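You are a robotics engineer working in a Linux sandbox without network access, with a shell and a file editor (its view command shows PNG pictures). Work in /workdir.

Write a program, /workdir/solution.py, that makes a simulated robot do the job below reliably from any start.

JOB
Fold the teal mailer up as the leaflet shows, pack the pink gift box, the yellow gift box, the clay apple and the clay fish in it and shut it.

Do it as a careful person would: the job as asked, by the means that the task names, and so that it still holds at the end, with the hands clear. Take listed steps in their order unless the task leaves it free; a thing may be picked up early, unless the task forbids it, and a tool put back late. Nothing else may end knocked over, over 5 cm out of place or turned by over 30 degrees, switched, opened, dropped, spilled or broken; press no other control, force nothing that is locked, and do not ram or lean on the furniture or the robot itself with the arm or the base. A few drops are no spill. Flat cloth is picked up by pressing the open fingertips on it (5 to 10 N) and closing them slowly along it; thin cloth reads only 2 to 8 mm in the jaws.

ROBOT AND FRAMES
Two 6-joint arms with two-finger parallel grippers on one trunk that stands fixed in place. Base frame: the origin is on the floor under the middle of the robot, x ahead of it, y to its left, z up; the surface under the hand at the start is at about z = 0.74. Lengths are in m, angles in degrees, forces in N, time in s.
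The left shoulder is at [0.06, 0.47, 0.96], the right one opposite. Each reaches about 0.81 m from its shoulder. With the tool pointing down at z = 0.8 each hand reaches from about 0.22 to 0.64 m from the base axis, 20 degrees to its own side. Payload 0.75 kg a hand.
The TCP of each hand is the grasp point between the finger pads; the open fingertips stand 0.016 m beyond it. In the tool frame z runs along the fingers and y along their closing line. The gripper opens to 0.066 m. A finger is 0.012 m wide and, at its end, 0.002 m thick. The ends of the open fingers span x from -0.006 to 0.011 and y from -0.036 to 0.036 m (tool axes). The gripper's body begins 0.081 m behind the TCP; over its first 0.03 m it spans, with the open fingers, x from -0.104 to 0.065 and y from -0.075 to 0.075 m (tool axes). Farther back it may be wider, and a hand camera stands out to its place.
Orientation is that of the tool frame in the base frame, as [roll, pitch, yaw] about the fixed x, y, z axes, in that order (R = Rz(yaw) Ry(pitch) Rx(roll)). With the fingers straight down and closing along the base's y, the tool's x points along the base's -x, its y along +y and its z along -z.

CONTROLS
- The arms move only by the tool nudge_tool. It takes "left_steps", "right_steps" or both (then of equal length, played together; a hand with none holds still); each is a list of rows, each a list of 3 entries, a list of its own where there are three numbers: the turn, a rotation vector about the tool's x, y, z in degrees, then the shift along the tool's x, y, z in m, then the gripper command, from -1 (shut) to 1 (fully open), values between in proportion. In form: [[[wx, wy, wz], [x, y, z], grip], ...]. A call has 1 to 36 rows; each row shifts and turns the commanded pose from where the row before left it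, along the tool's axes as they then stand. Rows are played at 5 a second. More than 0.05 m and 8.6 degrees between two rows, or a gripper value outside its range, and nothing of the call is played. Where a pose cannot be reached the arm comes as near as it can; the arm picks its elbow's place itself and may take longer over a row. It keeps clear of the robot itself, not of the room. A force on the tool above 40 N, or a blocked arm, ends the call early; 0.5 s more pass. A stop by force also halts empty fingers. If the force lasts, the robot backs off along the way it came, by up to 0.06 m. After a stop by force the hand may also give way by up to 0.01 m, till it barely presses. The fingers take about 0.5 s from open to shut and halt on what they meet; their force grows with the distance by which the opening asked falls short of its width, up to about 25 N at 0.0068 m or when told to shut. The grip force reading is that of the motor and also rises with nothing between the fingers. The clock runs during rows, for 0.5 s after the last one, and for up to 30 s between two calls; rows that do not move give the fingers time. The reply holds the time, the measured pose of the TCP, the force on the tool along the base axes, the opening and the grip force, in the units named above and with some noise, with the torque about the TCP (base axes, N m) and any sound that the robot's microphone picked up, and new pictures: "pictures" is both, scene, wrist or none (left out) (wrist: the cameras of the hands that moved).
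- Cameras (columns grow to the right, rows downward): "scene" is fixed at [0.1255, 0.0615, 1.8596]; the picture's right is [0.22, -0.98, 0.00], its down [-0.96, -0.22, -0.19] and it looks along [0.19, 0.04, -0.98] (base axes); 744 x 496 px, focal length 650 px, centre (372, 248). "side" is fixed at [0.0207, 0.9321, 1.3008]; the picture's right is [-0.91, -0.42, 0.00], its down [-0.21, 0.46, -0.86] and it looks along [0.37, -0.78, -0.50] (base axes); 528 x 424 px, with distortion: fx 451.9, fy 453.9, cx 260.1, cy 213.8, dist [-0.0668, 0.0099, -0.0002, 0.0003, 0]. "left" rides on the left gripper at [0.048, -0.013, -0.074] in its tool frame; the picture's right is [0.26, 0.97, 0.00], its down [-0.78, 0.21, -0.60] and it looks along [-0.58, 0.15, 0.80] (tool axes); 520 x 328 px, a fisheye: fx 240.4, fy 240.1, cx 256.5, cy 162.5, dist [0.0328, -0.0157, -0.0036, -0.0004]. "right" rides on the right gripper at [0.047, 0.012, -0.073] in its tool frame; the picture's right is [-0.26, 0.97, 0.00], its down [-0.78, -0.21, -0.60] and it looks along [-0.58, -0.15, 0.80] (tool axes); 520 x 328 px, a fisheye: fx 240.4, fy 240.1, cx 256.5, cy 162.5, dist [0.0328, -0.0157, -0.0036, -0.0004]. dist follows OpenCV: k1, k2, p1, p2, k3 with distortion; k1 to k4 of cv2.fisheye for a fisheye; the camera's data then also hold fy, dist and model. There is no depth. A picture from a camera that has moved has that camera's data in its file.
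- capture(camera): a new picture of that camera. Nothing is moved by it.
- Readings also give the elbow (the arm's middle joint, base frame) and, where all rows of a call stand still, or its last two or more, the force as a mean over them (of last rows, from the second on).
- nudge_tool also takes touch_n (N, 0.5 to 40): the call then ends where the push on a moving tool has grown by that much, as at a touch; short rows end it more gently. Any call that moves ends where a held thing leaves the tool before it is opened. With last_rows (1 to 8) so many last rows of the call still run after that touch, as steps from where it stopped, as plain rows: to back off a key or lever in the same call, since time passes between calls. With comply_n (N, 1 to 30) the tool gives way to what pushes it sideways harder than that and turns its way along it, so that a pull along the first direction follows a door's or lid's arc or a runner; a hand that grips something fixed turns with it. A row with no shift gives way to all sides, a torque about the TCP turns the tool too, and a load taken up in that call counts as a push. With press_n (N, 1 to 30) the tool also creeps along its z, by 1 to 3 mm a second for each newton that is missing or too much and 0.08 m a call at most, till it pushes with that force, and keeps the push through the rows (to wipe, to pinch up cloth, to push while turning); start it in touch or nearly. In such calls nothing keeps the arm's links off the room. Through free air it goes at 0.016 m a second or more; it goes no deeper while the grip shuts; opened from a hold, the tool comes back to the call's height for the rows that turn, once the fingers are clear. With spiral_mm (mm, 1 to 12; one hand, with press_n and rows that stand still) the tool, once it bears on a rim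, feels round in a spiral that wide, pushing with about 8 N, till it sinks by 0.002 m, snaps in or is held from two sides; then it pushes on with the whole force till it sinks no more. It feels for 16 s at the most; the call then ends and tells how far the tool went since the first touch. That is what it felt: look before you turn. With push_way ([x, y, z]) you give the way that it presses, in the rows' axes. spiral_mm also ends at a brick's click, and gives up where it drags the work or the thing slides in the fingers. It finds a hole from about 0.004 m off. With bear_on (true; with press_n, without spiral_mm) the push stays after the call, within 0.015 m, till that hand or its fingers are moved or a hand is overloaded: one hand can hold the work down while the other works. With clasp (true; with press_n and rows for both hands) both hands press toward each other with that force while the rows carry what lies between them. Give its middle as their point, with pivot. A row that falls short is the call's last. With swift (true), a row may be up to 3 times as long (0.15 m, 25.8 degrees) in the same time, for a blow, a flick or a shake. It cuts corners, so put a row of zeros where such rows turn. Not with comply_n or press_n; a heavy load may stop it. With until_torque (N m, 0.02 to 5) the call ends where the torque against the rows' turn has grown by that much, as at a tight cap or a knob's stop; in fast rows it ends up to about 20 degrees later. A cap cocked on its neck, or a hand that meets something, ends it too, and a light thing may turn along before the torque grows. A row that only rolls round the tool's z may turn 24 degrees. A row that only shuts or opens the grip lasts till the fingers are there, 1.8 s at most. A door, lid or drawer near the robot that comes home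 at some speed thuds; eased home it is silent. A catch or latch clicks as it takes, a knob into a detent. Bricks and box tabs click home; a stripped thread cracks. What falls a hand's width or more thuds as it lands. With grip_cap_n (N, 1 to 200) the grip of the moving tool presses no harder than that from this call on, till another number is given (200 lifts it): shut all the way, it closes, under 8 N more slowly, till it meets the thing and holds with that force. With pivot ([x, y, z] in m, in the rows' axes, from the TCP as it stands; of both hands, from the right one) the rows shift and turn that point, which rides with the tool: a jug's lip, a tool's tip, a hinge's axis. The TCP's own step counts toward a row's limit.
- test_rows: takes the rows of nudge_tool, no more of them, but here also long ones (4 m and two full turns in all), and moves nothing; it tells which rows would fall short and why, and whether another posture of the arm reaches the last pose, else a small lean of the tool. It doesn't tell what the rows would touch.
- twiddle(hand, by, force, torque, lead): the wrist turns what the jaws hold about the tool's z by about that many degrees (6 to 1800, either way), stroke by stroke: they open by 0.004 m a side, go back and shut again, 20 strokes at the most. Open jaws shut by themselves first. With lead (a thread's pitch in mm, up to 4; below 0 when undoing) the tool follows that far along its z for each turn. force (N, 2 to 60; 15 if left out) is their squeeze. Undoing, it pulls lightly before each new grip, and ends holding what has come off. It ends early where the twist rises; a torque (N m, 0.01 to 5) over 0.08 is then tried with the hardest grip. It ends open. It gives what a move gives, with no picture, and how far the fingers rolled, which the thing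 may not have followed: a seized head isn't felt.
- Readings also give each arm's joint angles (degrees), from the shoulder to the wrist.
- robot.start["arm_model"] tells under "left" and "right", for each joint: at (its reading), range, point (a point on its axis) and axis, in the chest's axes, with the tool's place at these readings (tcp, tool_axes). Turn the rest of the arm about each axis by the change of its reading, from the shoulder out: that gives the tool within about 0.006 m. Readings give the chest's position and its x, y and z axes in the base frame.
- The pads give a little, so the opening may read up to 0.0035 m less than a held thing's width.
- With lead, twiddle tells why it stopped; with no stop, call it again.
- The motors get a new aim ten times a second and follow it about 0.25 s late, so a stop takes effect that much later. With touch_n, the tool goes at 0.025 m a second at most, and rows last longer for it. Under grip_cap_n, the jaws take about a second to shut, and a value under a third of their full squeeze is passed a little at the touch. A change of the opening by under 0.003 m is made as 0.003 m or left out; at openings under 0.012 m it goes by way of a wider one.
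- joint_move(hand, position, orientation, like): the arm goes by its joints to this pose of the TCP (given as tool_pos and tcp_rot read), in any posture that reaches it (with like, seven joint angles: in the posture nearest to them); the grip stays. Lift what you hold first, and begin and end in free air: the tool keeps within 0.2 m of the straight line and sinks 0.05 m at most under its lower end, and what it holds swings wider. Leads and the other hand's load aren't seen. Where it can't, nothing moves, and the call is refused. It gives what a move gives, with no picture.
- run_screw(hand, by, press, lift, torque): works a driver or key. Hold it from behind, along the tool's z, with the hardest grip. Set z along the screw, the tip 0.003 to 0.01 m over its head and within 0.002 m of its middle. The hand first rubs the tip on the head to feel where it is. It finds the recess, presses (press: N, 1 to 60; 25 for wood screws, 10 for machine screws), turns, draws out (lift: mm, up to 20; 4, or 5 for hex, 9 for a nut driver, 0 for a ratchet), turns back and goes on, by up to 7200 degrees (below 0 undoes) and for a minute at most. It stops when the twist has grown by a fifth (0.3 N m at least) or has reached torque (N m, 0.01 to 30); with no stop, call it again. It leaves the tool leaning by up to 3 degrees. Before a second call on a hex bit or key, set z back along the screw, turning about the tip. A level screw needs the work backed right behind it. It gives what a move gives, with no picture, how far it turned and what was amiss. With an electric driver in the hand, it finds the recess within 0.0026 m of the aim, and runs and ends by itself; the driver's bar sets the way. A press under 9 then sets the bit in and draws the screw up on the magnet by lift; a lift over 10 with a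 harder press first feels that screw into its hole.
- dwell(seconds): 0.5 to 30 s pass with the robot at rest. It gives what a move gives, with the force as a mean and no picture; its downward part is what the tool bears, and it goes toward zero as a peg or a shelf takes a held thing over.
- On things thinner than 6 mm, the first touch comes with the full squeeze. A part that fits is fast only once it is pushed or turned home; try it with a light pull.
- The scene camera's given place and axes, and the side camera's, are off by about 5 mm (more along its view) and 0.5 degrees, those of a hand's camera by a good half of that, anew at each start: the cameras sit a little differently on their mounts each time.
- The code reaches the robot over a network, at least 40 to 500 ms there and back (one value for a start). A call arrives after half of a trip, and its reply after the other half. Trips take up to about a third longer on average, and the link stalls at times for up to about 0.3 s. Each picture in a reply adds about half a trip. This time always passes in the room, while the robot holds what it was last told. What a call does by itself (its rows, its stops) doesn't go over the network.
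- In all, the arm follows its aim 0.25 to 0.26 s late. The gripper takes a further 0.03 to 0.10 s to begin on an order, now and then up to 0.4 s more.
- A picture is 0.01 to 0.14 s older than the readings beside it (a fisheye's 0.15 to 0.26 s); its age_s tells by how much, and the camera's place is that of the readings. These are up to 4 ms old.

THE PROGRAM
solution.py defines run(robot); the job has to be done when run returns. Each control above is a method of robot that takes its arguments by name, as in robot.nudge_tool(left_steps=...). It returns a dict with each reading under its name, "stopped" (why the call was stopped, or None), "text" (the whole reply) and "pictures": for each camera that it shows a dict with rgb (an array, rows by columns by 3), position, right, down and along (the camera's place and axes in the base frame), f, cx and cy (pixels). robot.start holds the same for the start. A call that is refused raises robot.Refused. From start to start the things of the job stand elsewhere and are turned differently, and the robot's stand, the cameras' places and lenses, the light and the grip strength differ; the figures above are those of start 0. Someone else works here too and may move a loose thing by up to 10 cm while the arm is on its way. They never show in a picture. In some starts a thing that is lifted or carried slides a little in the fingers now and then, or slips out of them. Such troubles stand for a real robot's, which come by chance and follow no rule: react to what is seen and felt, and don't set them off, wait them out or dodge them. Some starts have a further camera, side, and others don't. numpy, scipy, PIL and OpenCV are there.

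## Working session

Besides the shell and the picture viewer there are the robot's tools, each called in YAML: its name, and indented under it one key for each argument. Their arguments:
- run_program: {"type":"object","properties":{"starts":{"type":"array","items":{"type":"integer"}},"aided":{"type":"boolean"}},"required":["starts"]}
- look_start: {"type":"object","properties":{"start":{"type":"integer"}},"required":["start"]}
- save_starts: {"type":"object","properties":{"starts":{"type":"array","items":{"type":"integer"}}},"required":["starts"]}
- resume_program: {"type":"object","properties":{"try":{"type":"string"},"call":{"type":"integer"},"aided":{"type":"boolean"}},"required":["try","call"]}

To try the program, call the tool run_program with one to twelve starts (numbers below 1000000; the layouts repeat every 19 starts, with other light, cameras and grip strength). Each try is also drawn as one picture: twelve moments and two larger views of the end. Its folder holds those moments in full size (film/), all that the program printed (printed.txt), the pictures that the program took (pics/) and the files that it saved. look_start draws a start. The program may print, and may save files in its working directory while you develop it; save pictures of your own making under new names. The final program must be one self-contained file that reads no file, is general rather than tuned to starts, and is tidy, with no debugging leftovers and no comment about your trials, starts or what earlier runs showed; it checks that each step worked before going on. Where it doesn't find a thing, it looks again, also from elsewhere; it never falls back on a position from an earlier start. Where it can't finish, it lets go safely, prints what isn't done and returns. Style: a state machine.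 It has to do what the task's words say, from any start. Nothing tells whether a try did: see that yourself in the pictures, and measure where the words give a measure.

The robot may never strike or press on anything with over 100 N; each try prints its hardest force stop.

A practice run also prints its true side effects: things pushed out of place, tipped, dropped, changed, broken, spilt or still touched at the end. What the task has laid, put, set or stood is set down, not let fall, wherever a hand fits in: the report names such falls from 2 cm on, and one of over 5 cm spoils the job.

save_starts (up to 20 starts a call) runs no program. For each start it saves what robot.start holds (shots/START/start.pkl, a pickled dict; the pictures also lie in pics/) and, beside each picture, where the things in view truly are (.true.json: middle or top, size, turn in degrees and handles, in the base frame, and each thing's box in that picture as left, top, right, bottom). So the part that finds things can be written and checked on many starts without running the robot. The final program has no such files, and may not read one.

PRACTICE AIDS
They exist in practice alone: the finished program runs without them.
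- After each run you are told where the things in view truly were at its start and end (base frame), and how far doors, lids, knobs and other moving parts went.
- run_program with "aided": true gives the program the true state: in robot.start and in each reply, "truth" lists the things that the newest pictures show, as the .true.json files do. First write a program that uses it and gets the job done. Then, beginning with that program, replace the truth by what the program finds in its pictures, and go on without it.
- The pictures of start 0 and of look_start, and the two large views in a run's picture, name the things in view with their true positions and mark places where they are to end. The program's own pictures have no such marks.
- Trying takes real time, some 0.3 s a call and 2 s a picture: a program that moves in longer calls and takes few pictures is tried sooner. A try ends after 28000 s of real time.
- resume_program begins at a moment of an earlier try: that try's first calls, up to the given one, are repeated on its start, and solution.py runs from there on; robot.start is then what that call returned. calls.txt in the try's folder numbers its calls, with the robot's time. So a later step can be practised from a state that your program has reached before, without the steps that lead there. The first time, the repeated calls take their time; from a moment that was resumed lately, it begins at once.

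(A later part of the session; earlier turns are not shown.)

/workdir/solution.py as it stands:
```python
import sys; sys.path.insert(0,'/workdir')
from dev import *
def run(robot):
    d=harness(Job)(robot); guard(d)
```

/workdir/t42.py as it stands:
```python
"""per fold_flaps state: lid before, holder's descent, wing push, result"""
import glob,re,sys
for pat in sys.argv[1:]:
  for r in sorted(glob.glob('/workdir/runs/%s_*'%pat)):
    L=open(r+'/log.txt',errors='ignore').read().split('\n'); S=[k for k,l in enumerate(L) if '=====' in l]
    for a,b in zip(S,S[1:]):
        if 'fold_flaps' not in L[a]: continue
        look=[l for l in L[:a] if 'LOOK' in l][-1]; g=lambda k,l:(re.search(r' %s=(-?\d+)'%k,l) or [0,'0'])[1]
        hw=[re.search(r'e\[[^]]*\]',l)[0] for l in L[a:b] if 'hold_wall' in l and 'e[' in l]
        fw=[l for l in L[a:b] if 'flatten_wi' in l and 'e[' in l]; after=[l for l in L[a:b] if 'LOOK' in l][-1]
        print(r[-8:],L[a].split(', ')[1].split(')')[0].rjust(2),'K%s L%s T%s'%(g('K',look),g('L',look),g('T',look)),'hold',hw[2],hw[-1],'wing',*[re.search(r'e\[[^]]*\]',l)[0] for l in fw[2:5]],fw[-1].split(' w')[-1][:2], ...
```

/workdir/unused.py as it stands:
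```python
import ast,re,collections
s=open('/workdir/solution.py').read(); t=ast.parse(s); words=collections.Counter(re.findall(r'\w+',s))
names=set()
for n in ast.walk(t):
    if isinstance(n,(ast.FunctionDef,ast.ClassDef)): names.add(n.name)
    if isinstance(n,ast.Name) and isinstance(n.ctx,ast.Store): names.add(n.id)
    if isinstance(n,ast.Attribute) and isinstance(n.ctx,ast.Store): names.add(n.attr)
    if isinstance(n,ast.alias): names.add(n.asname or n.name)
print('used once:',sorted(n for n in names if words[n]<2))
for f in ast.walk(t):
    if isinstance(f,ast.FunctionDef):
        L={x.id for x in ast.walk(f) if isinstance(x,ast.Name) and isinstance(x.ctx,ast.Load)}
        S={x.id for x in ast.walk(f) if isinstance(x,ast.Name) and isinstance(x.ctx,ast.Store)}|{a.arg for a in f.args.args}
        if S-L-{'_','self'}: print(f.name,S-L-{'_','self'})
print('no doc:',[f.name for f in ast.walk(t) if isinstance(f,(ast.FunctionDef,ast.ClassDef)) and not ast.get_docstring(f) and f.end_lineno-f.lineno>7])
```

run_program:
  starts: [310,262,315,316,317,318,319,320]
  aided: true

```text
start 310: the program ran to its end; ended at 1411 s after 575 calls; force stops 0; side effects: none; picture: runs/097_start310/film.png
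truly, at the start (base frame, m): teal mailer middle [0.36, 0.018, 0.741], turned -139.0 degrees; pink gift box middle [0.324, -0.384, 0.749], turned 55.0 degrees; teal mailer inside top [0.362, 0.015, 0.743], turned -139.0 degrees; yellow gift box middle [0.267, -0.26, 0.749], turned 118.0 degrees; clay apple middle [0.24, 0.298, 0.749], turned 139.0 degrees; clay fish middle [0.27, 0.205, 0.75], turned -94.0 degrees; teal mailer right lid wing middle [0.397, -0.183, 0.741], turned to 0.0 degrees (shut 90.0, open 0.0); teal mailer front wall middle [0.302, 0.085, 0.741], turned to 0.0 degrees (shut 90.0, open 0.0); teal mailer left front ear middle [0.39, 0.16, 0.741], turned to -0.0 degrees (shut 90.0, open 0.0); teal mailer right back ear middle [0.329, -0.123, 0.741], turned to 0.0 degrees (shut 90.0, open 0.0); teal mailer lid middle [0.475, -0.114, 0.741], turned to -0.0 degrees (shut 90.0, open 0.0); teal mailer tuck flap middle [0.529, -0.177, 0.741], turned to -0.0 degrees (shut 90.0, open 0.0); teal mailer left outer wall middle [0.453, 0.099, 0.741], turned to -0.0 degrees (shut 90.0, open 0.0); teal mailer back wall middle [0.418, -0.048, 0.741], turned to -0.0 degrees (shut 90.0, open 0.0); teal mailer left wall top middle [0.478, 0.121, 0.741], turned to 0.0 degrees (shut 90.0, open 0.0); teal mailer right front ear middle [0.215, 0.008, 0.741], turned to -0.0 degrees (shut 90.0, open 0.0)
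truly, at the end (base frame, m): teal mailer middle [0.404, -0.005, 0.741], turned -78.0 degrees; pink gift box middle [0.437, -0.029, 0.752], turned -170.0 degrees; teal mailer inside top [0.407, -0.005, 0.743], turned -78.0 degrees; yellow gift box middle [0.394, -0.036, 0.752], turned -170.0 degrees; clay apple middle [0.425, 0.039, 0.752], turned 13.0 degrees; clay fish middle [0.377, 0.03, 0.753], turned 98.0 degrees; teal mailer left wall top middle [0.385, 0.083, 0.801], turned to 89.5 degrees (shut 90.0, open 0.0); teal mailer right wall top middle [0.422, -0.094, 0.8], turned to 93.6 degrees (shut 90.0, open 0.0); teal mailer left outer wall middle [0.384, 0.086, 0.771], turned to 89.5 degrees (shut 90.0, open 0.0); teal mailer left back ear middle [0.417, 0.089, 0.769], turned to 89.5 degrees (shut 90.0, open 0.0); teal mailer right front ear middle [0.39, -0.1, 0.77], turned to 89.5 degrees (shut 90.0, open 0.0); teal mailer left inner wall middle [0.386, 0.079, 0.772], turned to 89.8 degrees (shut 90.0, open 0.0); teal mailer left front ear middle [0.353, 0.076, 0.77], turned to 89.5 degrees (shut 90.0, open 0.0); teal mailer left lid wing middle [0.388, 0.07, 0.777], turned to 103.2 degrees (shut 90.0, open 0.0); teal mailer right outer wall middle [0.423, -0.097, 0.771], turned to 89.6 degrees (shut 90.0, open 0.0); teal mailer right inner wall middle [0.421, -0.09, 0.771], turned to 86.0 degrees (shut 90.0, open 0.0)
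truly, parts that move: teal mailer right lid wing turns from 90 (shut) to 0 (open) degrees: 0 at the start, -13.2 to 172 on the way, 102.9 at the end; teal mailer front wall turns from 90 (shut) to 0 (open) degrees: 0 at the start, 0 to 142 on the way, 89.5 at the end; teal mailer left front ear turns from 90 (shut) to 0 (open) degrees: -0 at the start, -15.3 to 144 on the way, 89.5 at the end; teal mailer right back ear turns from 90 (shut) to 0 (open) degrees: 0 at the start, -1.2 to 151.6 on the way, 89.5 at the end; teal mailer lid turns from 90 (shut) to 0 (open) degrees: -0 at the start, -22.2 to 91.4 on the way, 91.4 at the end; teal mailer tuck flap turns from 90 (shut) to 0 (open) degrees: -0 at the start, -0.6 to 115.7 on the way, 88.1 at the end; teal mailer left outer wall turns from 90 (shut) to 0 (open) degrees: -0 at the start, -0 to 90.3 on the way, 89.5 at the end; teal mailer back wall turns from 90 (shut) to 0 (open) degrees: -0 at the start, -0.3 to 91.3 on the way, 90.9 at the end

start 262: the program ran to its end; ended at 1601 s after 562 calls; force stops 0; side effects: none; picture: runs/097_start262/film.png
truly, at the start (base frame, m): teal mailer middle [0.324, 0.02, 0.741], turned -108.0 degrees; pink gift box middle [0.319, -0.263, 0.749], turned -15.0 degrees; teal mailer inside top [0.328, 0.019, 0.743], turned -108.0 degrees; yellow gift box middle [0.422, -0.23, 0.749], turned -157.0 degrees; clay apple middle [0.462, 0.417, 0.749], turned 20.0 degrees; clay fish middle [0.333, 0.384, 0.75], turned 164.0 degrees; teal mailer right back ear middle [0.372, -0.117, 0.741], turned to 0.0 degrees (shut 90.0, open 0.0); teal mailer right outer wall middle [0.287, -0.097, 0.741], turned to -0.0 degrees (shut 90.0, open 0.0); teal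 mailer left inner wall middle [0.38, 0.199, 0.741], turned to 0.0 degrees (shut 90.0, open 0.0); teal mailer right wall top middle [0.277, -0.129, 0.741], turned to 0.0 degrees (shut 90.0, open 0.0); teal mailer left wall top middle [0.371, 0.169, 0.741], turned to 0.0 degrees (shut 90.0, open 0.0); teal mailer right inner wall middle [0.267, -0.159, 0.741], turned to 0.0 degrees (shut 90.0, open 0.0); teal mailer left front ear middle [0.275, 0.157, 0.741], turned to -0.0 degrees (shut 90.0, open 0.0); teal mailer left outer wall middle [0.361, 0.137, 0.741], turned to -0.0 degrees (shut 90.0, open 0.0); teal mailer back wall middle [0.408, -0.007, 0.741], turned to -0.0 degrees (shut 90.0, open 0.0); teal mailer right lid wing middle [0.461, -0.132, 0.741], turned to 0.0 degrees (shut 90.0, open 0.0)
truly, at the end (base frame, m): teal mailer middle [0.4, -0.006, 0.741], turned -81.0 degrees; pink gift box middle [0.427, -0.034, 0.752], turned -172.0 degrees; teal mailer inside top [0.404, -0.006, 0.743], turned -81.0 degrees; yellow gift box middle [0.384, -0.037, 0.752], turned 7.0 degrees; clay apple middle [0.423, 0.034, 0.752], turned -11.0 degrees; clay fish middle [0.375, 0.027, 0.753], turned -85.0 degrees; teal mailer left wall top middle [0.386, 0.083, 0.8], turned to 93.7 degrees (shut 90.0, open 0.0); teal mailer right wall top middle [0.414, -0.096, 0.8], turned to 91.8 degrees (shut 90.0, open 0.0); teal mailer left outer wall middle [0.385, 0.086, 0.771], turned to 89.5 degrees (shut 90.0, open 0.0); teal mailer right front ear middle [0.381, -0.101, 0.77], turned to 89.5 degrees (shut 90.0, open 0.0); teal mailer left inner wall middle [0.386, 0.079, 0.771], turned to 85.6 degrees (shut 90.0, open 0.0); teal mailer left back ear middle [0.418, 0.088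, 0.769], turned to 89.5 degrees (shut 90.0, open 0.0); teal mailer left front ear middle [0.353, 0.077, 0.77], turned to 89.5 degrees (shut 90.0, open 0.0); teal mailer right outer wall middle [0.414, -0.099, 0.771], turned to 89.6 degrees (shut 90.0, open 0.0); teal mailer left lid wing middle [0.388, 0.07, 0.777], turned to 103.3 degrees (shut 90.0, open 0.0); teal mailer right inner wall middle [0.413, -0.092, 0.771], turned to 88.2 degrees (shut 90.0, open 0.0)
truly, parts that move: teal mailer right back ear turns from 90 (shut) to 0 (open) degrees: 0 at the start, -1.2 to 149.3 on the way, 89.5 at the end; teal mailer right outer wall turns from 90 (shut) to 0 (open) degrees: -0 at the start, -0 to 89.9 on the way, 89.6 at the end; teal mailer left inner wall turns from 90 (shut) to 0 (open) degrees: 0 at the start, 0 to 109.9 on the way, 85.6 at the end; teal mailer right wall top turns from 90 (shut) to 0 (open) degrees: 0 at the start, 0 to 112.6 on the way, 91.8 at the end; teal mailer left wall top turns from 90 (shut) to 0 (open) degrees: 0 at the start, 0 to 98.9 on the way, 93.7 at the end; teal mailer right inner wall turns from 90 (shut) to 0 (open) degrees: 0 at the start, 0 to 108.9 on the way, 88.2 at the end; teal mailer left front ear turns from 90 (shut) to 0 (open) degrees: -0 at the start, -10.6 to 144.2 on the way, 89.5 at the end; teal mailer left outer wall turns from 90 (shut) to 0 (open) degrees: -0 at the start, -0.1 to 90.4 on the way, 89.5 at the end

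start 315: the program ran to its end; ended at 1506 s after 571 calls; force stops 0; side effects: none; picture: runs/097_start315/film.png
truly, at the start (base frame, m): teal mailer middle [0.336, 0.018, 0.741], turned -90.0 degrees; pink gift box middle [0.486, -0.183, 0.749], turned -158.0 degrees; teal mailer inside top [0.34, 0.018, 0.743], turned -90.0 degrees; yellow gift box middle [0.285, -0.314, 0.749], turned -114.0 degrees; clay apple middle [0.384, 0.279, 0.749], turned 60.0 degrees; clay fish middle [0.42, 0.376, 0.75], turned 0.0 degrees; teal mailer right outer wall middle [0.337, -0.105, 0.741], turned to -0.0 degrees (shut 90.0, open 0.0); teal mailer right wall top middle [0.337, -0.138, 0.741], turned to 0.0 degrees (shut 90.0, open 0.0); teal mailer right inner wall middle [0.337, -0.17, 0.741], turned to 0.0 degrees (shut 90.0, open 0.0); teal mailer right back ear middle [0.424, -0.098, 0.741], turned to 0.0 degrees (shut 90.0, open 0.0); teal mailer right front ear middle [0.249, -0.098, 0.741], turned to -0.0 degrees (shut 90.0, open 0.0); teal mailer back wall middle [0.425, 0.018, 0.741], turned to -0.0 degrees (shut 90.0, open 0.0); teal mailer front wall middle [0.248, 0.018, 0.741], turned to 0.0 degrees (shut 90.0, open 0.0); teal mailer right lid wing middle [0.513, -0.085, 0.741], turned to 0.0 degrees (shut 90.0, open 0.0); teal mailer left wall top middle [0.335, 0.174, 0.741], turned to 0.0 degrees (shut 90.0, open 0.0); teal mailer left outer wall middle [0.335, 0.141, 0.741], turned to -0.0 degrees (shut 90.0, open 0.0)
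truly, at the end (base frame, m): teal mailer middle [0.416, -0.001, 0.741], turned -81.0 degrees; pink gift box middle [0.446, -0.029, 0.752], turned -174.0 degrees; teal mailer inside top [0.42, -0.001, 0.743], turned -81.0 degrees; yellow gift box middle [0.4, -0.032, 0.752], turned 5.0 degrees; clay apple middle [0.442, 0.04, 0.752], turned -80.0 degrees; clay fish middle [0.395, 0.036, 0.753], turned -83.0 degrees; teal mailer left wall top middle [0.403, 0.088, 0.801], turned to 88.3 degrees (shut 90.0, open 0.0); teal mailer right wall top middle [0.43, -0.09, 0.8], turned to 91.0 degrees (shut 90.0, open 0.0); teal mailer left outer wall middle [0.402, 0.091, 0.771], turned to 89.5 degrees (shut 90.0, open 0.0); teal mailer right front ear middle [0.397, -0.095, 0.77], turned to 89.5 degrees (shut 90.0, open 0.0); teal mailer left front ear middle [0.37, 0.083, 0.77], turned to 89.5 degrees (shut 90.0, open 0.0); teal mailer left inner wall middle [0.404, 0.084, 0.772], turned to 91.0 degrees (shut 90.0, open 0.0); teal mailer left back ear middle [0.435, 0.093, 0.769], turned to 89.5 degrees (shut 90.0, open 0.0); teal mailer right outer wall middle [0.43, -0.094, 0.771], turned to 89.5 degrees (shut 90.0, open 0.0); teal mailer left lid wing middle [0.405, 0.075, 0.777], turned to 103.2 degrees (shut 90.0, open 0.0); teal mailer right inner wall middle [0.429, -0.087, 0.771], turned to 88.4 degrees (shut 90.0, open 0.0)
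truly, parts that move: teal mailer right outer wall turns from 90 (shut) to 0 (open) degrees: -0 at the start, -0 to 89.9 on the way, 89.5 at the end; teal mailer right wall top turns from 90 (shut) to 0 (open) degrees: 0 at the start, 0 to 110.3 on the way, 91 at the end; teal mailer right inner wall turns from 90 (shut) to 0 (open) degrees: 0 at the start, 0 to 108.5 on the way, 88.4 at the end; teal mailer right back ear turns from 90 (shut) to 0 (open) degrees: 0 at the start, -1.2 to 150.9 on the way, 89.5 at the end; teal mailer right front ear turns from 90 (shut) to 0 (open) degrees: -0 at the start, -18.5 to 144.5 on the way, 89.5 at the end; teal mailer back wall turns from 90 (shut) to 0 (open) degrees: -0 at the start, -0.4 to 91.3 on the way, 91 at the end; teal mailer front wall turns from 90 (shut) to 0 (open) degrees: 0 at the start, 0 to 142.9 on the way, 89.4 at the end; teal mailer right lid wing turns from 90 (shut) to 0 (open) degrees: 0 at the start, -15.6 to 172 on the way, 102.9 at the end

start 316: the program ran to its end; ended at 1644 s after 593 calls; force stops 0; side effects: none; picture: runs/097_start316/film.png
truly, at the start (base frame, m): teal mailer middle [0.372, 0.114, 0.741], turned -65.0 degrees; pink gift box middle [0.324, -0.205, 0.749], turned 35.0 degrees; teal mailer inside top [0.376, 0.116, 0.743], turned -65.0 degrees; yellow gift box middle [0.521, -0.113, 0.749], turned -40.0 degrees; clay apple middle [0.339, 0.405, 0.749], turned 70.0 degrees; clay fish middle [0.538, 0.431, 0.75], turned 118.0 degrees; teal mailer left back ear middle [0.401, 0.256, 0.741], turned to 0.0 degrees (shut 90.0, open 0.0); teal mailer left lid wing middle [0.487, 0.284, 0.741], turned to 0.0 degrees (shut 90.0, open 0.0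); teal mailer left inner wall middle [0.292, 0.284, 0.741], turned to 0.0 degrees (shut 90.0, open 0.0); teal mailer left wall top middle [0.306, 0.255, 0.741], turned to 0.0 degrees (shut 90.0, open 0.0); teal mailer left outer wall middle [0.32, 0.225, 0.741], turned to -0.0 degrees (shut 90.0, open 0.0); teal mailer right front ear middle [0.343, -0.028, 0.741], turned to -0.0 degrees (shut 90.0, open 0.0); teal mailer lid middle [0.531, 0.189, 0.741], turned to -0.0 degrees (shut 90.0, open 0.0); teal mailer back wall middle [0.452, 0.152, 0.741], turned to -0.0 degrees (shut 90.0, open 0.0); teal mailer right wall top middle [0.439, -0.027, 0.741], turned to 0.0 degrees (shut 90.0, open 0.0); teal mailer right outer wall middle [0.425, 0.003, 0.741], turned to -0.0 degrees (shut 90.0, open 0.0)
truly, at the end (base frame, m): teal mailer middle [0.394, -0.002, 0.741], turned -79.0 degrees; pink gift box middle [0.428, -0.029, 0.752], turned -167.0 degrees; teal mailer inside top [0.397, -0.001, 0.743], turned -79.0 degrees; yellow gift box middle [0.386, -0.033, 0.752], turned 12.0 degrees; clay apple middle [0.417, 0.039, 0.752], turned -88.0 degrees; clay fish middle [0.372, 0.033, 0.753], turned 97.0 degrees; teal mailer left wall top middle [0.376, 0.087, 0.801], turned to 89.2 degrees (shut 90.0, open 0.0); teal mailer right wall top middle [0.411, -0.09, 0.801], turned to 84.2 degrees (shut 90.0, open 0.0); teal mailer left outer wall middle [0.376, 0.09, 0.771], turned to 89.5 degrees (shut 90.0, open 0.0); teal mailer left back ear middle [0.408, 0.093, 0.769], turned to 89.5 degrees (shut 90.0, open 0.0); teal mailer left inner wall middle [0.377, 0.083, 0.772], turned to 90.1 degrees (shut 90.0, open 0.0); teal mailer left front ear middle [0.344, 0.08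, 0.77], turned to 89.5 degrees (shut 90.0, open 0.0); teal mailer left lid wing middle [0.379, 0.074, 0.777], turned to 103.2 degrees (shut 90.0, open 0.0); teal mailer right front ear middle [0.378, -0.096, 0.77], turned to 89.5 degrees (shut 90.0, open 0.0); teal mailer right outer wall middle [0.412, -0.093, 0.771], turned to 89.6 degrees (shut 90.0, open 0.0); teal mailer right inner wall middle [0.41, -0.086, 0.772], turned to 95.1 degrees (shut 90.0, open 0.0)
truly, parts that move: teal mailer left back ear turns from 90 (shut) to 0 (open) degrees: 0 at the start, -3.9 to 145.3 on the way, 89.5 at the end; teal mailer left lid wing turns from 90 (shut) to 0 (open) degrees: 0 at the start, -6.5 to 172 on the way, 103.2 at the end; teal mailer left inner wall turns from 90 (shut) to 0 (open) degrees: 0 at the start, 0 to 111.2 on the way, 90.1 at the end; teal mailer left wall top turns from 90 (shut) to 0 (open) degrees: 0 at the start, 0 to 93.1 on the way, 89.2 at the end; teal mailer left outer wall turns from 90 (shut) to 0 (open) degrees: -0 at the start, -0.1 to 90.4 on the way, 89.5 at the end; teal mailer right front ear turns from 90 (shut) to 0 (open) degrees: -0 at the start, -12.3 to 144.6 on the way, 89.5 at the end; teal mailer lid turns from 90 (shut) to 0 (open) degrees: -0 at the start, -21.7 to 91.5 on the way, 91.5 at the end; teal mailer back wall turns from 90 (shut) to 0 (open) degrees: -0 at the start, -0.3 to 91.3 on the way, 90.9 at the end

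start 317: the program ran to its end; ended at 1460 s after 567 calls; force stops 0; side effects: none; picture: runs/097_start317/film.png
truly, at the start (base frame, m): teal mailer middle [0.339, -0.133, 0.741], turned -66.0 degrees; pink gift box middle [0.314, -0.388, 0.749], turned 128.0 degrees; teal mailer inside top [0.343, -0.131, 0.743], turned -66.0 degrees; yellow gift box middle [0.644, -0.231, 0.749], turned -106.0 degrees; clay apple middle [0.549, 0.137, 0.749], turned 109.0 degrees; clay fish middle [0.344, 0.101, 0.75], turned 175.0 degrees; teal mailer left back ear middle [0.371, 0.009, 0.741], turned to 0.0 degrees (shut 90.0, open 0.0); teal mailer left wall top middle [0.276, 0.009, 0.741], turned to 0.0 degrees (shut 90.0, open 0.0); teal mailer left outer wall middle [0.289, -0.021, 0.741], turned to -0.0 degrees (shut 90.0, open 0.0); teal mailer left inner wall middle [0.262, 0.039, 0.741], turned to 0.0 degrees (shut 90.0, open 0.0); teal mailer left lid wing middle [0.458, 0.034, 0.741], turned to 0.0 degrees (shut 90.0, open 0.0); teal mailer right front ear middle [0.307, -0.275, 0.741], turned to -0.0 degrees (shut 90.0, open 0.0); teal mailer right outer wall middle [0.389, -0.245, 0.741], turned to -0.0 degrees (shut 90.0, open 0.0); teal mailer right wall top middle [0.403, -0.275, 0.741], turned to 0.0 degrees (shut 90.0, open 0.0); teal mailer back wall middle [0.42, -0.097, 0.741], turned to -0.0 degrees (shut 90.0, open 0.0); teal mailer right inner wall middle [0.416, -0.305, 0.741], turned to 0.0 degrees (shut 90.0, open 0.0)
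truly, at the end (base frame, m): teal mailer middle [0.408, -0.008, 0.741], turned -83.0 degrees; pink gift box middle [0.437, -0.034, 0.752], turned 6.0 degrees; teal mailer inside top [0.412, -0.007, 0.743], turned -83.0 degrees; yellow gift box middle [0.393, -0.035, 0.752], turned 6.0 degrees; clay apple middle [0.434, 0.035, 0.752], turned 30.0 degrees; clay fish middle [0.386, 0.028, 0.753], turned 94.0 degrees; teal mailer left wall top middle [0.397, 0.082, 0.801], turned to 86.7 degrees (shut 90.0, open 0.0); teal mailer right wall top middle [0.418, -0.097, 0.801], turned to 90.1 degrees (shut 90.0, open 0.0); teal mailer right front ear middle [0.385, -0.101, 0.77], turned to 89.5 degrees (shut 90.0, open 0.0); teal mailer left outer wall middle [0.397, 0.085, 0.771], turned to 89.5 degrees (shut 90.0, open 0.0); teal mailer left front ear middle [0.364, 0.078, 0.77], turned to 89.5 degrees (shut 90.0, open 0.0); teal mailer right outer wall middle [0.418, -0.1, 0.771], turned to 89.6 degrees (shut 90.0, open 0.0); teal mailer left inner wall middle [0.398, 0.078, 0.772], turned to 92.6 degrees (shut 90.0, open 0.0); teal mailer left lid wing middle [0.399, 0.069, 0.777], turned to 103.2 degrees (shut 90.0, open 0.0); teal mailer left back ear middle [0.429, 0.086, 0.769], turned to 89.5 degrees (shut 90.0, open 0.0); teal mailer right inner wall middle [0.417, -0.094, 0.771], turned to 89.8 degrees (shut 90.0, open 0.0)
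truly, parts that move: teal mailer left back ear turns from 90 (shut) to 0 (open) degrees: 0 at the start, -6.2 to 151.4 on the way, 89.5 at the end; teal mailer left wall top turns from 90 (shut) to 0 (open) degrees: 0 at the start, 0 to 98 on the way, 86.7 at the end; teal mailer left outer wall turns from 90 (shut) to 0 (open) degrees: -0 at the start, -0.1 to 90.4 on the way, 89.5 at the end; teal mailer left inner wall turns from 90 (shut) to 0 (open) degrees: 0 at the start, 0 to 111.3 on the way, 92.6 at the end; teal mailer left lid wing turns from 90 (shut) to 0 (open) degrees: 0 at the start, -5.8 to 172 on the way, 103.2 at the end; teal mailer right front ear turns from 90 (shut) to 0 (open) degrees: -0 at the start, -13.1 to 141.9 on the way, 89.5 at the end; teal mailer right outer wall turns from 90 (shut) to 0 (open) degrees: -0 at the start, -0 to 90 on the way, 89.6 at the end; teal mailer right wall top turns from 90 (shut) to 0 (open) degrees: 0 at the start, 0 to 110 on the way, 90.1 at the end

start 318: the program ran to its end; ended at 1520 s after 578 calls; force stops 0; side effects: none; picture: runs/097_start318/film.png
truly, at the start (base frame, m): teal mailer middle [0.339, 0.064, 0.741], turned -83.0 degrees; pink gift box middle [0.525, -0.199, 0.749], turned 72.0 degrees; teal mailer inside top [0.343, 0.064, 0.743], turned -83.0 degrees; yellow gift box middle [0.371, -0.387, 0.749], turned -4.0 degrees; clay apple middle [0.308, 0.327, 0.749], turned -77.0 degrees; clay fish middle [0.536, 0.374, 0.75], turned 1.0 degrees; teal mailer left back ear middle [0.413, 0.189, 0.741], turned to 0.0 degrees (shut 90.0, open 0.0); teal mailer left outer wall middle [0.325, 0.186, 0.741], turned to -0.0 degrees (shut 90.0, open 0.0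); teal mailer left wall top middle [0.321, 0.219, 0.741], turned to 0.0 degrees (shut 90.0, open 0.0); teal mailer left inner wall middle [0.318, 0.251, 0.741], turned to 0.0 degrees (shut 90.0, open 0.0); teal mailer right inner wall middle [0.36, -0.123, 0.741], turned to 0.0 degrees (shut 90.0, open 0.0); teal mailer back wall middle [0.427, 0.074, 0.741], turned to -0.0 degrees (shut 90.0, open 0.0); teal mailer right wall top middle [0.357, -0.091, 0.741], turned to 0.0 degrees (shut 90.0, open 0.0); teal mailer left front ear middle [0.239, 0.169, 0.741], turned to -0.0 degrees (shut 90.0, open 0.0); teal mailer left lid wing middle [0.503, 0.187, 0.741], turned to 0.0 degrees (shut 90.0, open 0.0); teal mailer right outer wall middle [0.353, -0.059, 0.741], turned to -0.0 degrees (shut 90.0, open 0.0)
truly, at the end (base frame, m): teal mailer middle [0.414, 0.002, 0.741], turned -82.0 degrees; pink gift box middle [0.443, -0.028, 0.752], turned 9.0 degrees; teal mailer inside top [0.418, 0.002, 0.743], turned -82.0 degrees; yellow gift box middle [0.397, -0.03, 0.752], turned -173.0 degrees; clay apple middle [0.439, 0.043, 0.752], turned 140.0 degrees; clay fish middle [0.388, 0.037, 0.753], turned -83.0 degrees; teal mailer left wall top middle [0.401, 0.091, 0.801], turned to 83.6 degrees (shut 90.0, open 0.0); teal mailer right wall top middle [0.427, -0.088, 0.801], turned to 87.6 degrees (shut 90.0, open 0.0); teal mailer left outer wall middle [0.401, 0.094, 0.771], turned to 89.6 degrees (shut 90.0, open 0.0); teal mailer left front ear middle [0.368, 0.086, 0.77], turned to 89.5 degrees (shut 90.0, open 0.0); teal mailer left inner wall middle [0.402, 0.087, 0.772], turned to 95.7 degrees (shut 90.0, open 0.0); teal mailer right front ear middle [0.394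, -0.092, 0.77], turned to 89.5 degrees (shut 90.0, open 0.0); teal mailer left back ear middle [0.433, 0.095, 0.769], turned to 89.5 degrees (shut 90.0, open 0.0); teal mailer left lid wing middle [0.403, 0.078, 0.777], turned to 103.2 degrees (shut 90.0, open 0.0); teal mailer right outer wall middle [0.428, -0.091, 0.771], turned to 89.5 degrees (shut 90.0, open 0.0); teal mailer right inner wall middle [0.427, -0.084, 0.772], turned to 91.7 degrees (shut 90.0, open 0.0)
truly, parts that move: teal mailer left back ear turns from 90 (shut) to 0 (open) degrees: 0 at the start, -6.1 to 156.6 on the way, 89.5 at the end; teal mailer left outer wall turns from 90 (shut) to 0 (open) degrees: -0 at the start, -0 to 90.4 on the way, 89.6 at the end; teal mailer left wall top turns from 90 (shut) to 0 (open) degrees: 0 at the start, 0 to 96.5 on the way, 83.6 at the end; teal mailer left inner wall turns from 90 (shut) to 0 (open) degrees: 0 at the start, 0 to 111 on the way, 95.7 at the end; teal mailer right inner wall turns from 90 (shut) to 0 (open) degrees: 0 at the start, 0 to 108.8 on the way, 91.7 at the end; teal mailer back wall turns from 90 (shut) to 0 (open) degrees: -0 at the start, -0 to 91.3 on the way, 91.1 at the end; teal mailer right wall top turns from 90 (shut) to 0 (open) degrees: 0 at the start, 0 to 110.4 on the way, 87.6 at the end; teal mailer left front ear turns from 90 (shut) to 0 (open) degrees: -0 at the start, -9.4 to 141.8 on the way, 89.5 at the end

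start 319: the program ran to its end; ended at 1424 s after 555 calls; force stops 0; side effects: none; picture: runs/097_start319/film.png
truly, at the start (base frame, m): teal mailer middle [0.324, 0.02, 0.741], turned -108.0 degrees; pink gift box middle [0.319, -0.263, 0.749], turned -15.0 degrees; teal mailer inside top [0.328, 0.019, 0.743], turned -108.0 degrees; yellow gift box middle [0.422, -0.23, 0.749], turned -157.0 degrees; clay apple middle [0.462, 0.417, 0.749], turned 20.0 degrees; clay fish middle [0.333, 0.384, 0.75], turned 164.0 degrees; teal mailer right back ear middle [0.372, -0.117, 0.741], turned to 0.0 degrees (shut 90.0, open 0.0); teal mailer right outer wall middle [0.287, -0.097, 0.741], turned to -0.0 degrees (shut 90.0, open 0.0); teal mailer right wall top middle [0.277, -0.129, 0.741], turned to 0.0 degrees (shut 90.0, open 0.0); teal mailer right inner wall middle [0.267, -0.159, 0.741], turned to 0.0 degrees (shut 90.0, open 0.0); teal mailer back wall middle [0.408, -0.007, 0.741], turned to -0.0 degrees (shut 90.0, open 0.0); teal mailer right lid wing middle [0.461, -0.132, 0.741], turned to 0.0 degrees (shut 90.0, open 0.0); teal mailer right front ear middle [0.206, -0.064, 0.741], turned to -0.0 degrees (shut 90.0, open 0.0); teal mailer lid middle [0.491, -0.033, 0.741], turned to -0.0 degrees (shut 90.0, open 0.0); teal mailer front wall middle [0.24, 0.047, 0.741], turned to 0.0 degrees (shut 90.0, open 0.0); teal mailer left inner wall middle [0.38, 0.199, 0.741], turned to 0.0 degrees (shut 90.0, open 0.0)
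truly, at the end (base frame, m): teal mailer middle [0.407, -0.003, 0.741], turned -80.0 degrees; pink gift box middle [0.442, -0.03, 0.752], turned 12.0 degrees; teal mailer inside top [0.411, -0.002, 0.743], turned -80.0 degrees; yellow gift box middle [0.397, -0.032, 0.752], turned 9.0 degrees; clay apple middle [0.433, 0.039, 0.752], turned 82.0 degrees; clay fish middle [0.386, 0.034, 0.753], turned 94.0 degrees; teal mailer left wall top middle [0.392, 0.086, 0.8], turned to 90.6 degrees (shut 90.0, open 0.0); teal mailer right wall top middle [0.422, -0.092, 0.801], turned to 87.7 degrees (shut 90.0, open 0.0); teal mailer left outer wall middle [0.391, 0.089, 0.771], turned to 89.5 degrees (shut 90.0, open 0.0); teal mailer right front ear middle [0.39, -0.097, 0.77], turned to 89.5 degrees (shut 90.0, open 0.0); teal mailer left inner wall middle [0.392, 0.082, 0.771], turned to 88.7 degrees (shut 90.0, open 0.0); teal mailer left front ear middle [0.359, 0.08, 0.77], turned to 89.5 degrees (shut 90.0, open 0.0); teal mailer left back ear middle [0.423, 0.091, 0.769], turned to 89.5 degrees (shut 90.0, open 0.0); teal mailer left lid wing middle [0.394, 0.073, 0.777], turned to 103.2 degrees (shut 90.0, open 0.0); teal mailer right outer wall middle [0.423, -0.095, 0.771], turned to 89.5 degrees (shut 90.0, open 0.0); teal mailer right inner wall middle [0.422, -0.088, 0.772], turned to 91.6 degrees (shut 90.0, open 0.0)
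truly, parts that move: teal mailer right back ear turns from 90 (shut) to 0 (open) degrees: 0 at the start, -1.2 to 153.1 on the way, 89.5 at the end; teal mailer right outer wall turns from 90 (shut) to 0 (open) degrees: -0 at the start, -0 to 90.4 on the way, 89.5 at the end; teal mailer right wall top turns from 90 (shut) to 0 (open) degrees: 0 at the start, 0 to 109.2 on the way, 87.7 at the end; teal mailer right inner wall turns from 90 (shut) to 0 (open) degrees: 0 at the start, 0 to 110.6 on the way, 91.6 at the end; teal mailer back wall turns from 90 (shut) to 0 (open) degrees: -0 at the start, -0.4 to 91.3 on the way, 91.1 at the end; teal mailer right lid wing turns from 90 (shut) to 0 (open) degrees: 0 at the start, -20.1 to 172 on the way, 102.9 at the end; teal mailer right front ear turns from 90 (shut) to 0 (open) degrees: -0 at the start, -13.1 to 142.4 on the way, 89.5 at the end; teal mailer lid turns from 90 (shut) to 0 (open) degrees: -0 at the start, -24 to 91.3 on the way, 91.3 at the end

start 320: the program ran to its end; ended at 1480 s after 573 calls; force stops 0; side effects: none; picture: runs/097_start320/film.png
truly, at the start (base frame, m): teal mailer middle [0.371, 0.041, 0.741], turned -53.0 degrees; pink gift box middle [0.325, -0.202, 0.749], turned -48.0 degrees; teal mailer inside top [0.375, 0.044, 0.743], turned -53.0 degrees; yellow gift box middle [0.449, -0.263, 0.749], turned 71.0 degrees; clay apple middle [0.441, 0.424, 0.749], turned -122.0 degrees; clay fish middle [0.401, 0.333, 0.75], turned -168.0 degrees; teal mailer left back ear middle [0.371, 0.186, 0.741], turned to 0.0 degrees (shut 90.0, open 0.0); teal mailer left wall top middle [0.278, 0.166, 0.741], turned to 0.0 degrees (shut 90.0, open 0.0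); teal mailer left outer wall middle [0.297, 0.139, 0.741], turned to -0.0 degrees (shut 90.0, open 0.0); teal mailer left lid wing middle [0.45, 0.23, 0.741], turned to 0.0 degrees (shut 90.0, open 0.0); teal mailer left inner wall middle [0.258, 0.192, 0.741], turned to 0.0 degrees (shut 90.0, open 0.0); teal mailer back wall middle [0.442, 0.094, 0.741], turned to -0.0 degrees (shut 90.0, open 0.0); teal mailer front wall middle [0.301, -0.012, 0.741], turned to 0.0 degrees (shut 90.0, open 0.0); teal mailer lid middle [0.512, 0.147, 0.741], turned to -0.0 degrees (shut 90.0, open 0.0); teal mailer right front ear middle [0.371, -0.104, 0.741], turned to -0.0 degrees (shut 90.0, open 0.0); teal mailer left front ear middle [0.232, 0.082, 0.741], turned to -0.0 degrees (shut 90.0, open 0.0)
truly, at the end (base frame, m): teal mailer middle [0.397, -0.013, 0.741], turned -83.0 degrees; pink gift box middle [0.428, -0.042, 0.752], turned 7.0 degrees; teal mailer inside top [0.401, -0.013, 0.743], turned -83.0 degrees; yellow gift box middle [0.383, -0.043, 0.752], turned -175.0 degrees; clay apple middle [0.423, 0.027, 0.752], turned 152.0 degrees; clay fish middle [0.374, 0.024, 0.753], turned 94.0 degrees; teal mailer left wall top middle [0.387, 0.076, 0.801], turned to 88.0 degrees (shut 90.0, open 0.0); teal mailer right wall top middle [0.408, -0.103, 0.8], turned to 91.9 degrees (shut 90.0, open 0.0); teal mailer right front ear middle [0.375, -0.107, 0.77], turned to 89.5 degrees (shut 90.0, open 0.0); teal mailer left outer wall middle [0.386, 0.08, 0.771], turned to 89.5 degrees (shut 90.0, open 0.0); teal mailer right outer wall middle [0.409, -0.106, 0.771], turned to 89.6 degrees (shut 90.0, open 0.0); teal mailer left inner wall middle [0.387, 0.072, 0.772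], turned to 91.3 degrees (shut 90.0, open 0.0); teal mailer left front ear middle [0.354, 0.072, 0.77], turned to 89.5 degrees (shut 90.0, open 0.0); teal mailer left back ear middle [0.419, 0.08, 0.769], turned to 89.5 degrees (shut 90.0, open 0.0); teal mailer right inner wall middle [0.408, -0.099, 0.771], turned to 88.1 degrees (shut 90.0, open 0.0); teal mailer left lid wing middle [0.388, 0.063, 0.777], turned to 103.2 degrees (shut 90.0, open 0.0)
truly, parts that move: teal mailer left back ear turns from 90 (shut) to 0 (open) degrees: 0 at the start, -5.6 to 146.8 on the way, 89.5 at the end; teal mailer left wall top turns from 90 (shut) to 0 (open) degrees: 0 at the start, 0 to 96.3 on the way, 88 at the end; teal mailer left outer wall turns from 90 (shut) to 0 (open) degrees: -0 at the start, -0 to 90.3 on the way, 89.5 at the end; teal mailer left lid wing turns from 90 (shut) to 0 (open) degrees: 0 at the start, -4.3 to 172 on the way, 103.2 at the end; teal mailer left inner wall turns from 90 (shut) to 0 (open) degrees: 0 at the start, 0 to 110.9 on the way, 91.3 at the end; teal mailer back wall turns from 90 (shut) to 0 (open) degrees: -0 at the start, -0.4 to 91.3 on the way, 91.1 at the end; teal mailer front wall turns from 90 (shut) to 0 (open) degrees: 0 at the start, 0 to 142.7 on the way, 89.2 at the end; teal mailer lid turns from 90 (shut) to 0 (open) degrees: -0 at the start, -23.2 to 91.2 on the way, 91.2 at the end
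```

```bash
cd /workdir && ./so 097 2>&1 | tail -60; python3 t42.py 097 2>&1 | tail -20
```

```text
start262 DONE cal 0.99 mis 0.14 <park : the pink gift box is not in the fingers> 43:find_things#2 45:park pink#2
start310 DONE cal 0.99 mis 0.11
start315 DONE cal 0.99 mis 0.19
start316 DONE cal 0.98 mis 0.09 <park : the yellow gift box is not in the fingers> 60:find_things#2 62:park yellow#2 <park : the fingers came down on the yellow gift box> 75:find_things#3 77:park yellow#3
start317 DONE cal 0.99 mis 0.09
start318 DONE cal 0.98 mis 0.07 85:crease_lid#2
start319 DONE cal 0.99 mis 0.04
start320 DONE cal 0.99 mis 0.1
start262  1 K86 L-4 T5 hold e[0,-1,-3] e[0,-1,0] wing e[-1,-2,-4] e[-1,-2,-4] e[5,4,-2] 6  ->L-7 rw 106 lw 0
start262 -1 K89 L-7 T61 hold e[1,-1,0] e[3,0,2] wing e[0,0,-1] e[-2,3,-1] e[-2,4,1] 6  ->L23 rw 106 lw 104
start310  1 K87 L0 T-2 hold e[-1,0,-1] e[-1,1,0] wing e[-1,-1,-1] e[-1,2,0] e[4,7,1] 5  ->L-2 rw 106 lw 0
start310 -1 K88 L-2 T60 hold e[2,2,0] e[2,3,0] wing e[1,-2,-3] e[0,1,-2] e[-5,7,-1] 5  ->L22 rw 106 lw 109
start315  1 K87 L-4 T0 hold e[0,2,-1] e[-2,2,0] wing e[-1,-3,-4] e[0,1,-1] e[4,6,0] 5  ->L-6 rw 105 lw 0
start315 -1 K89 L-6 T61 hold e[2,2,-3] e[3,2,-3] wing e[0,1,-1] e[0,1,1] e[-6,9,2] 5  ->L24 rw 104 lw 105
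start316  1 K86 L0 T2 hold e[-2,-2,0] e[-2,0,0] wing e[-2,-3,-4] e[-2,-1,-1] e[2,4,1] 5  ->L0 rw 107 lw 0
start316 -1 K88 L0 T60 hold e[0,3,2] e[2,4,-2] wing e[2,-3,-1] e[1,-2,-1] e[-5,6,2] 5  ->L22 rw 107 lw 105
start317  1 K87 L-3 T0 hold e[-1,1,-3] e[-2,2,-1] wing e[-3,-4,-3] e[-3,-3,1] e[1,3,2] 6  ->L-5 rw 107 lw 0
start317 -1 K90 L-5 T60 hold e[0,-2,0] e[1,-1,0] wing e[0,0,1] e[-2,3,0] e[-3,5,3] 6  ->L24 rw 107 lw 105
start318  1 K87 L-2 T0 hold e[-2,3,-2] e[-2,4,-1] wing e[-2,-2,-1] e[-2,0,1] e[2,6,3] 6  ->L-3 rw 106 lw 0
start318 -1 K90 L-3 T59 hold e[2,3,-2] e[1,3,0] wing e[0,1,0] e[0,1,0] e[-5,8,0] 6  ->L20 rw 107 lw 108
start319  1 K87 L0 T0 hold e[1,1,0] e[-2,1,0] wing e[-1,-3,-3] e[0,-1,0] e[2,3,1] 6  ->L-3 rw 107 lw 0
start319 -1 K89 L-3 T59 hold e[1,1,1] e[1,2,0] wing e[1,0,-2] e[0,2,0] e[-3,7,2] 6  ->L22 rw 107 lw 105
start320  1 K87 L0 T0 hold e[-3,3,-2] e[-2,3,0] wing e[-3,-5,1] e[-2,-3,3] e[1,2,4] 5  ->L-2 rw 105 lw 0
start320 -1 K89 L-2 T59 hold e[-2,-1,4] e[-3,-1,4] wing e[0,0,-1] e[0,2,0] e[-7,8,0] 5  ->L22 rw 105 lw 104
```

```bash
cd /workdir && cat mk && ./mk && wc -l solution.py && python3 unused.py; awk 'length > 120 {print FILENAME": "FNR}' solution.py; python3 -m py_compile solution.py && echo ok; python3 -m pyflakes solution.py 2>&1 | head
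```

```text
#!/bin/bash
# builds the single-file solution.py from src
cd /workdir; python3 - <<'P'
import glob,re
s='\n\n\n'.join(open(f).read().strip('\n') for f in sorted(glob.glob('src/*.py')))+'\n'
open('solution.py','w').write(s); compile(s,'solution.py','exec'); print(len(s.split('\n')),'lines')
P
1722 lines
1721 solution.py
used once: ['__matmul__']
no doc: ['run', '__init__', '__init__', 'fork']
ok
python3.13: No module named pyflakes
```

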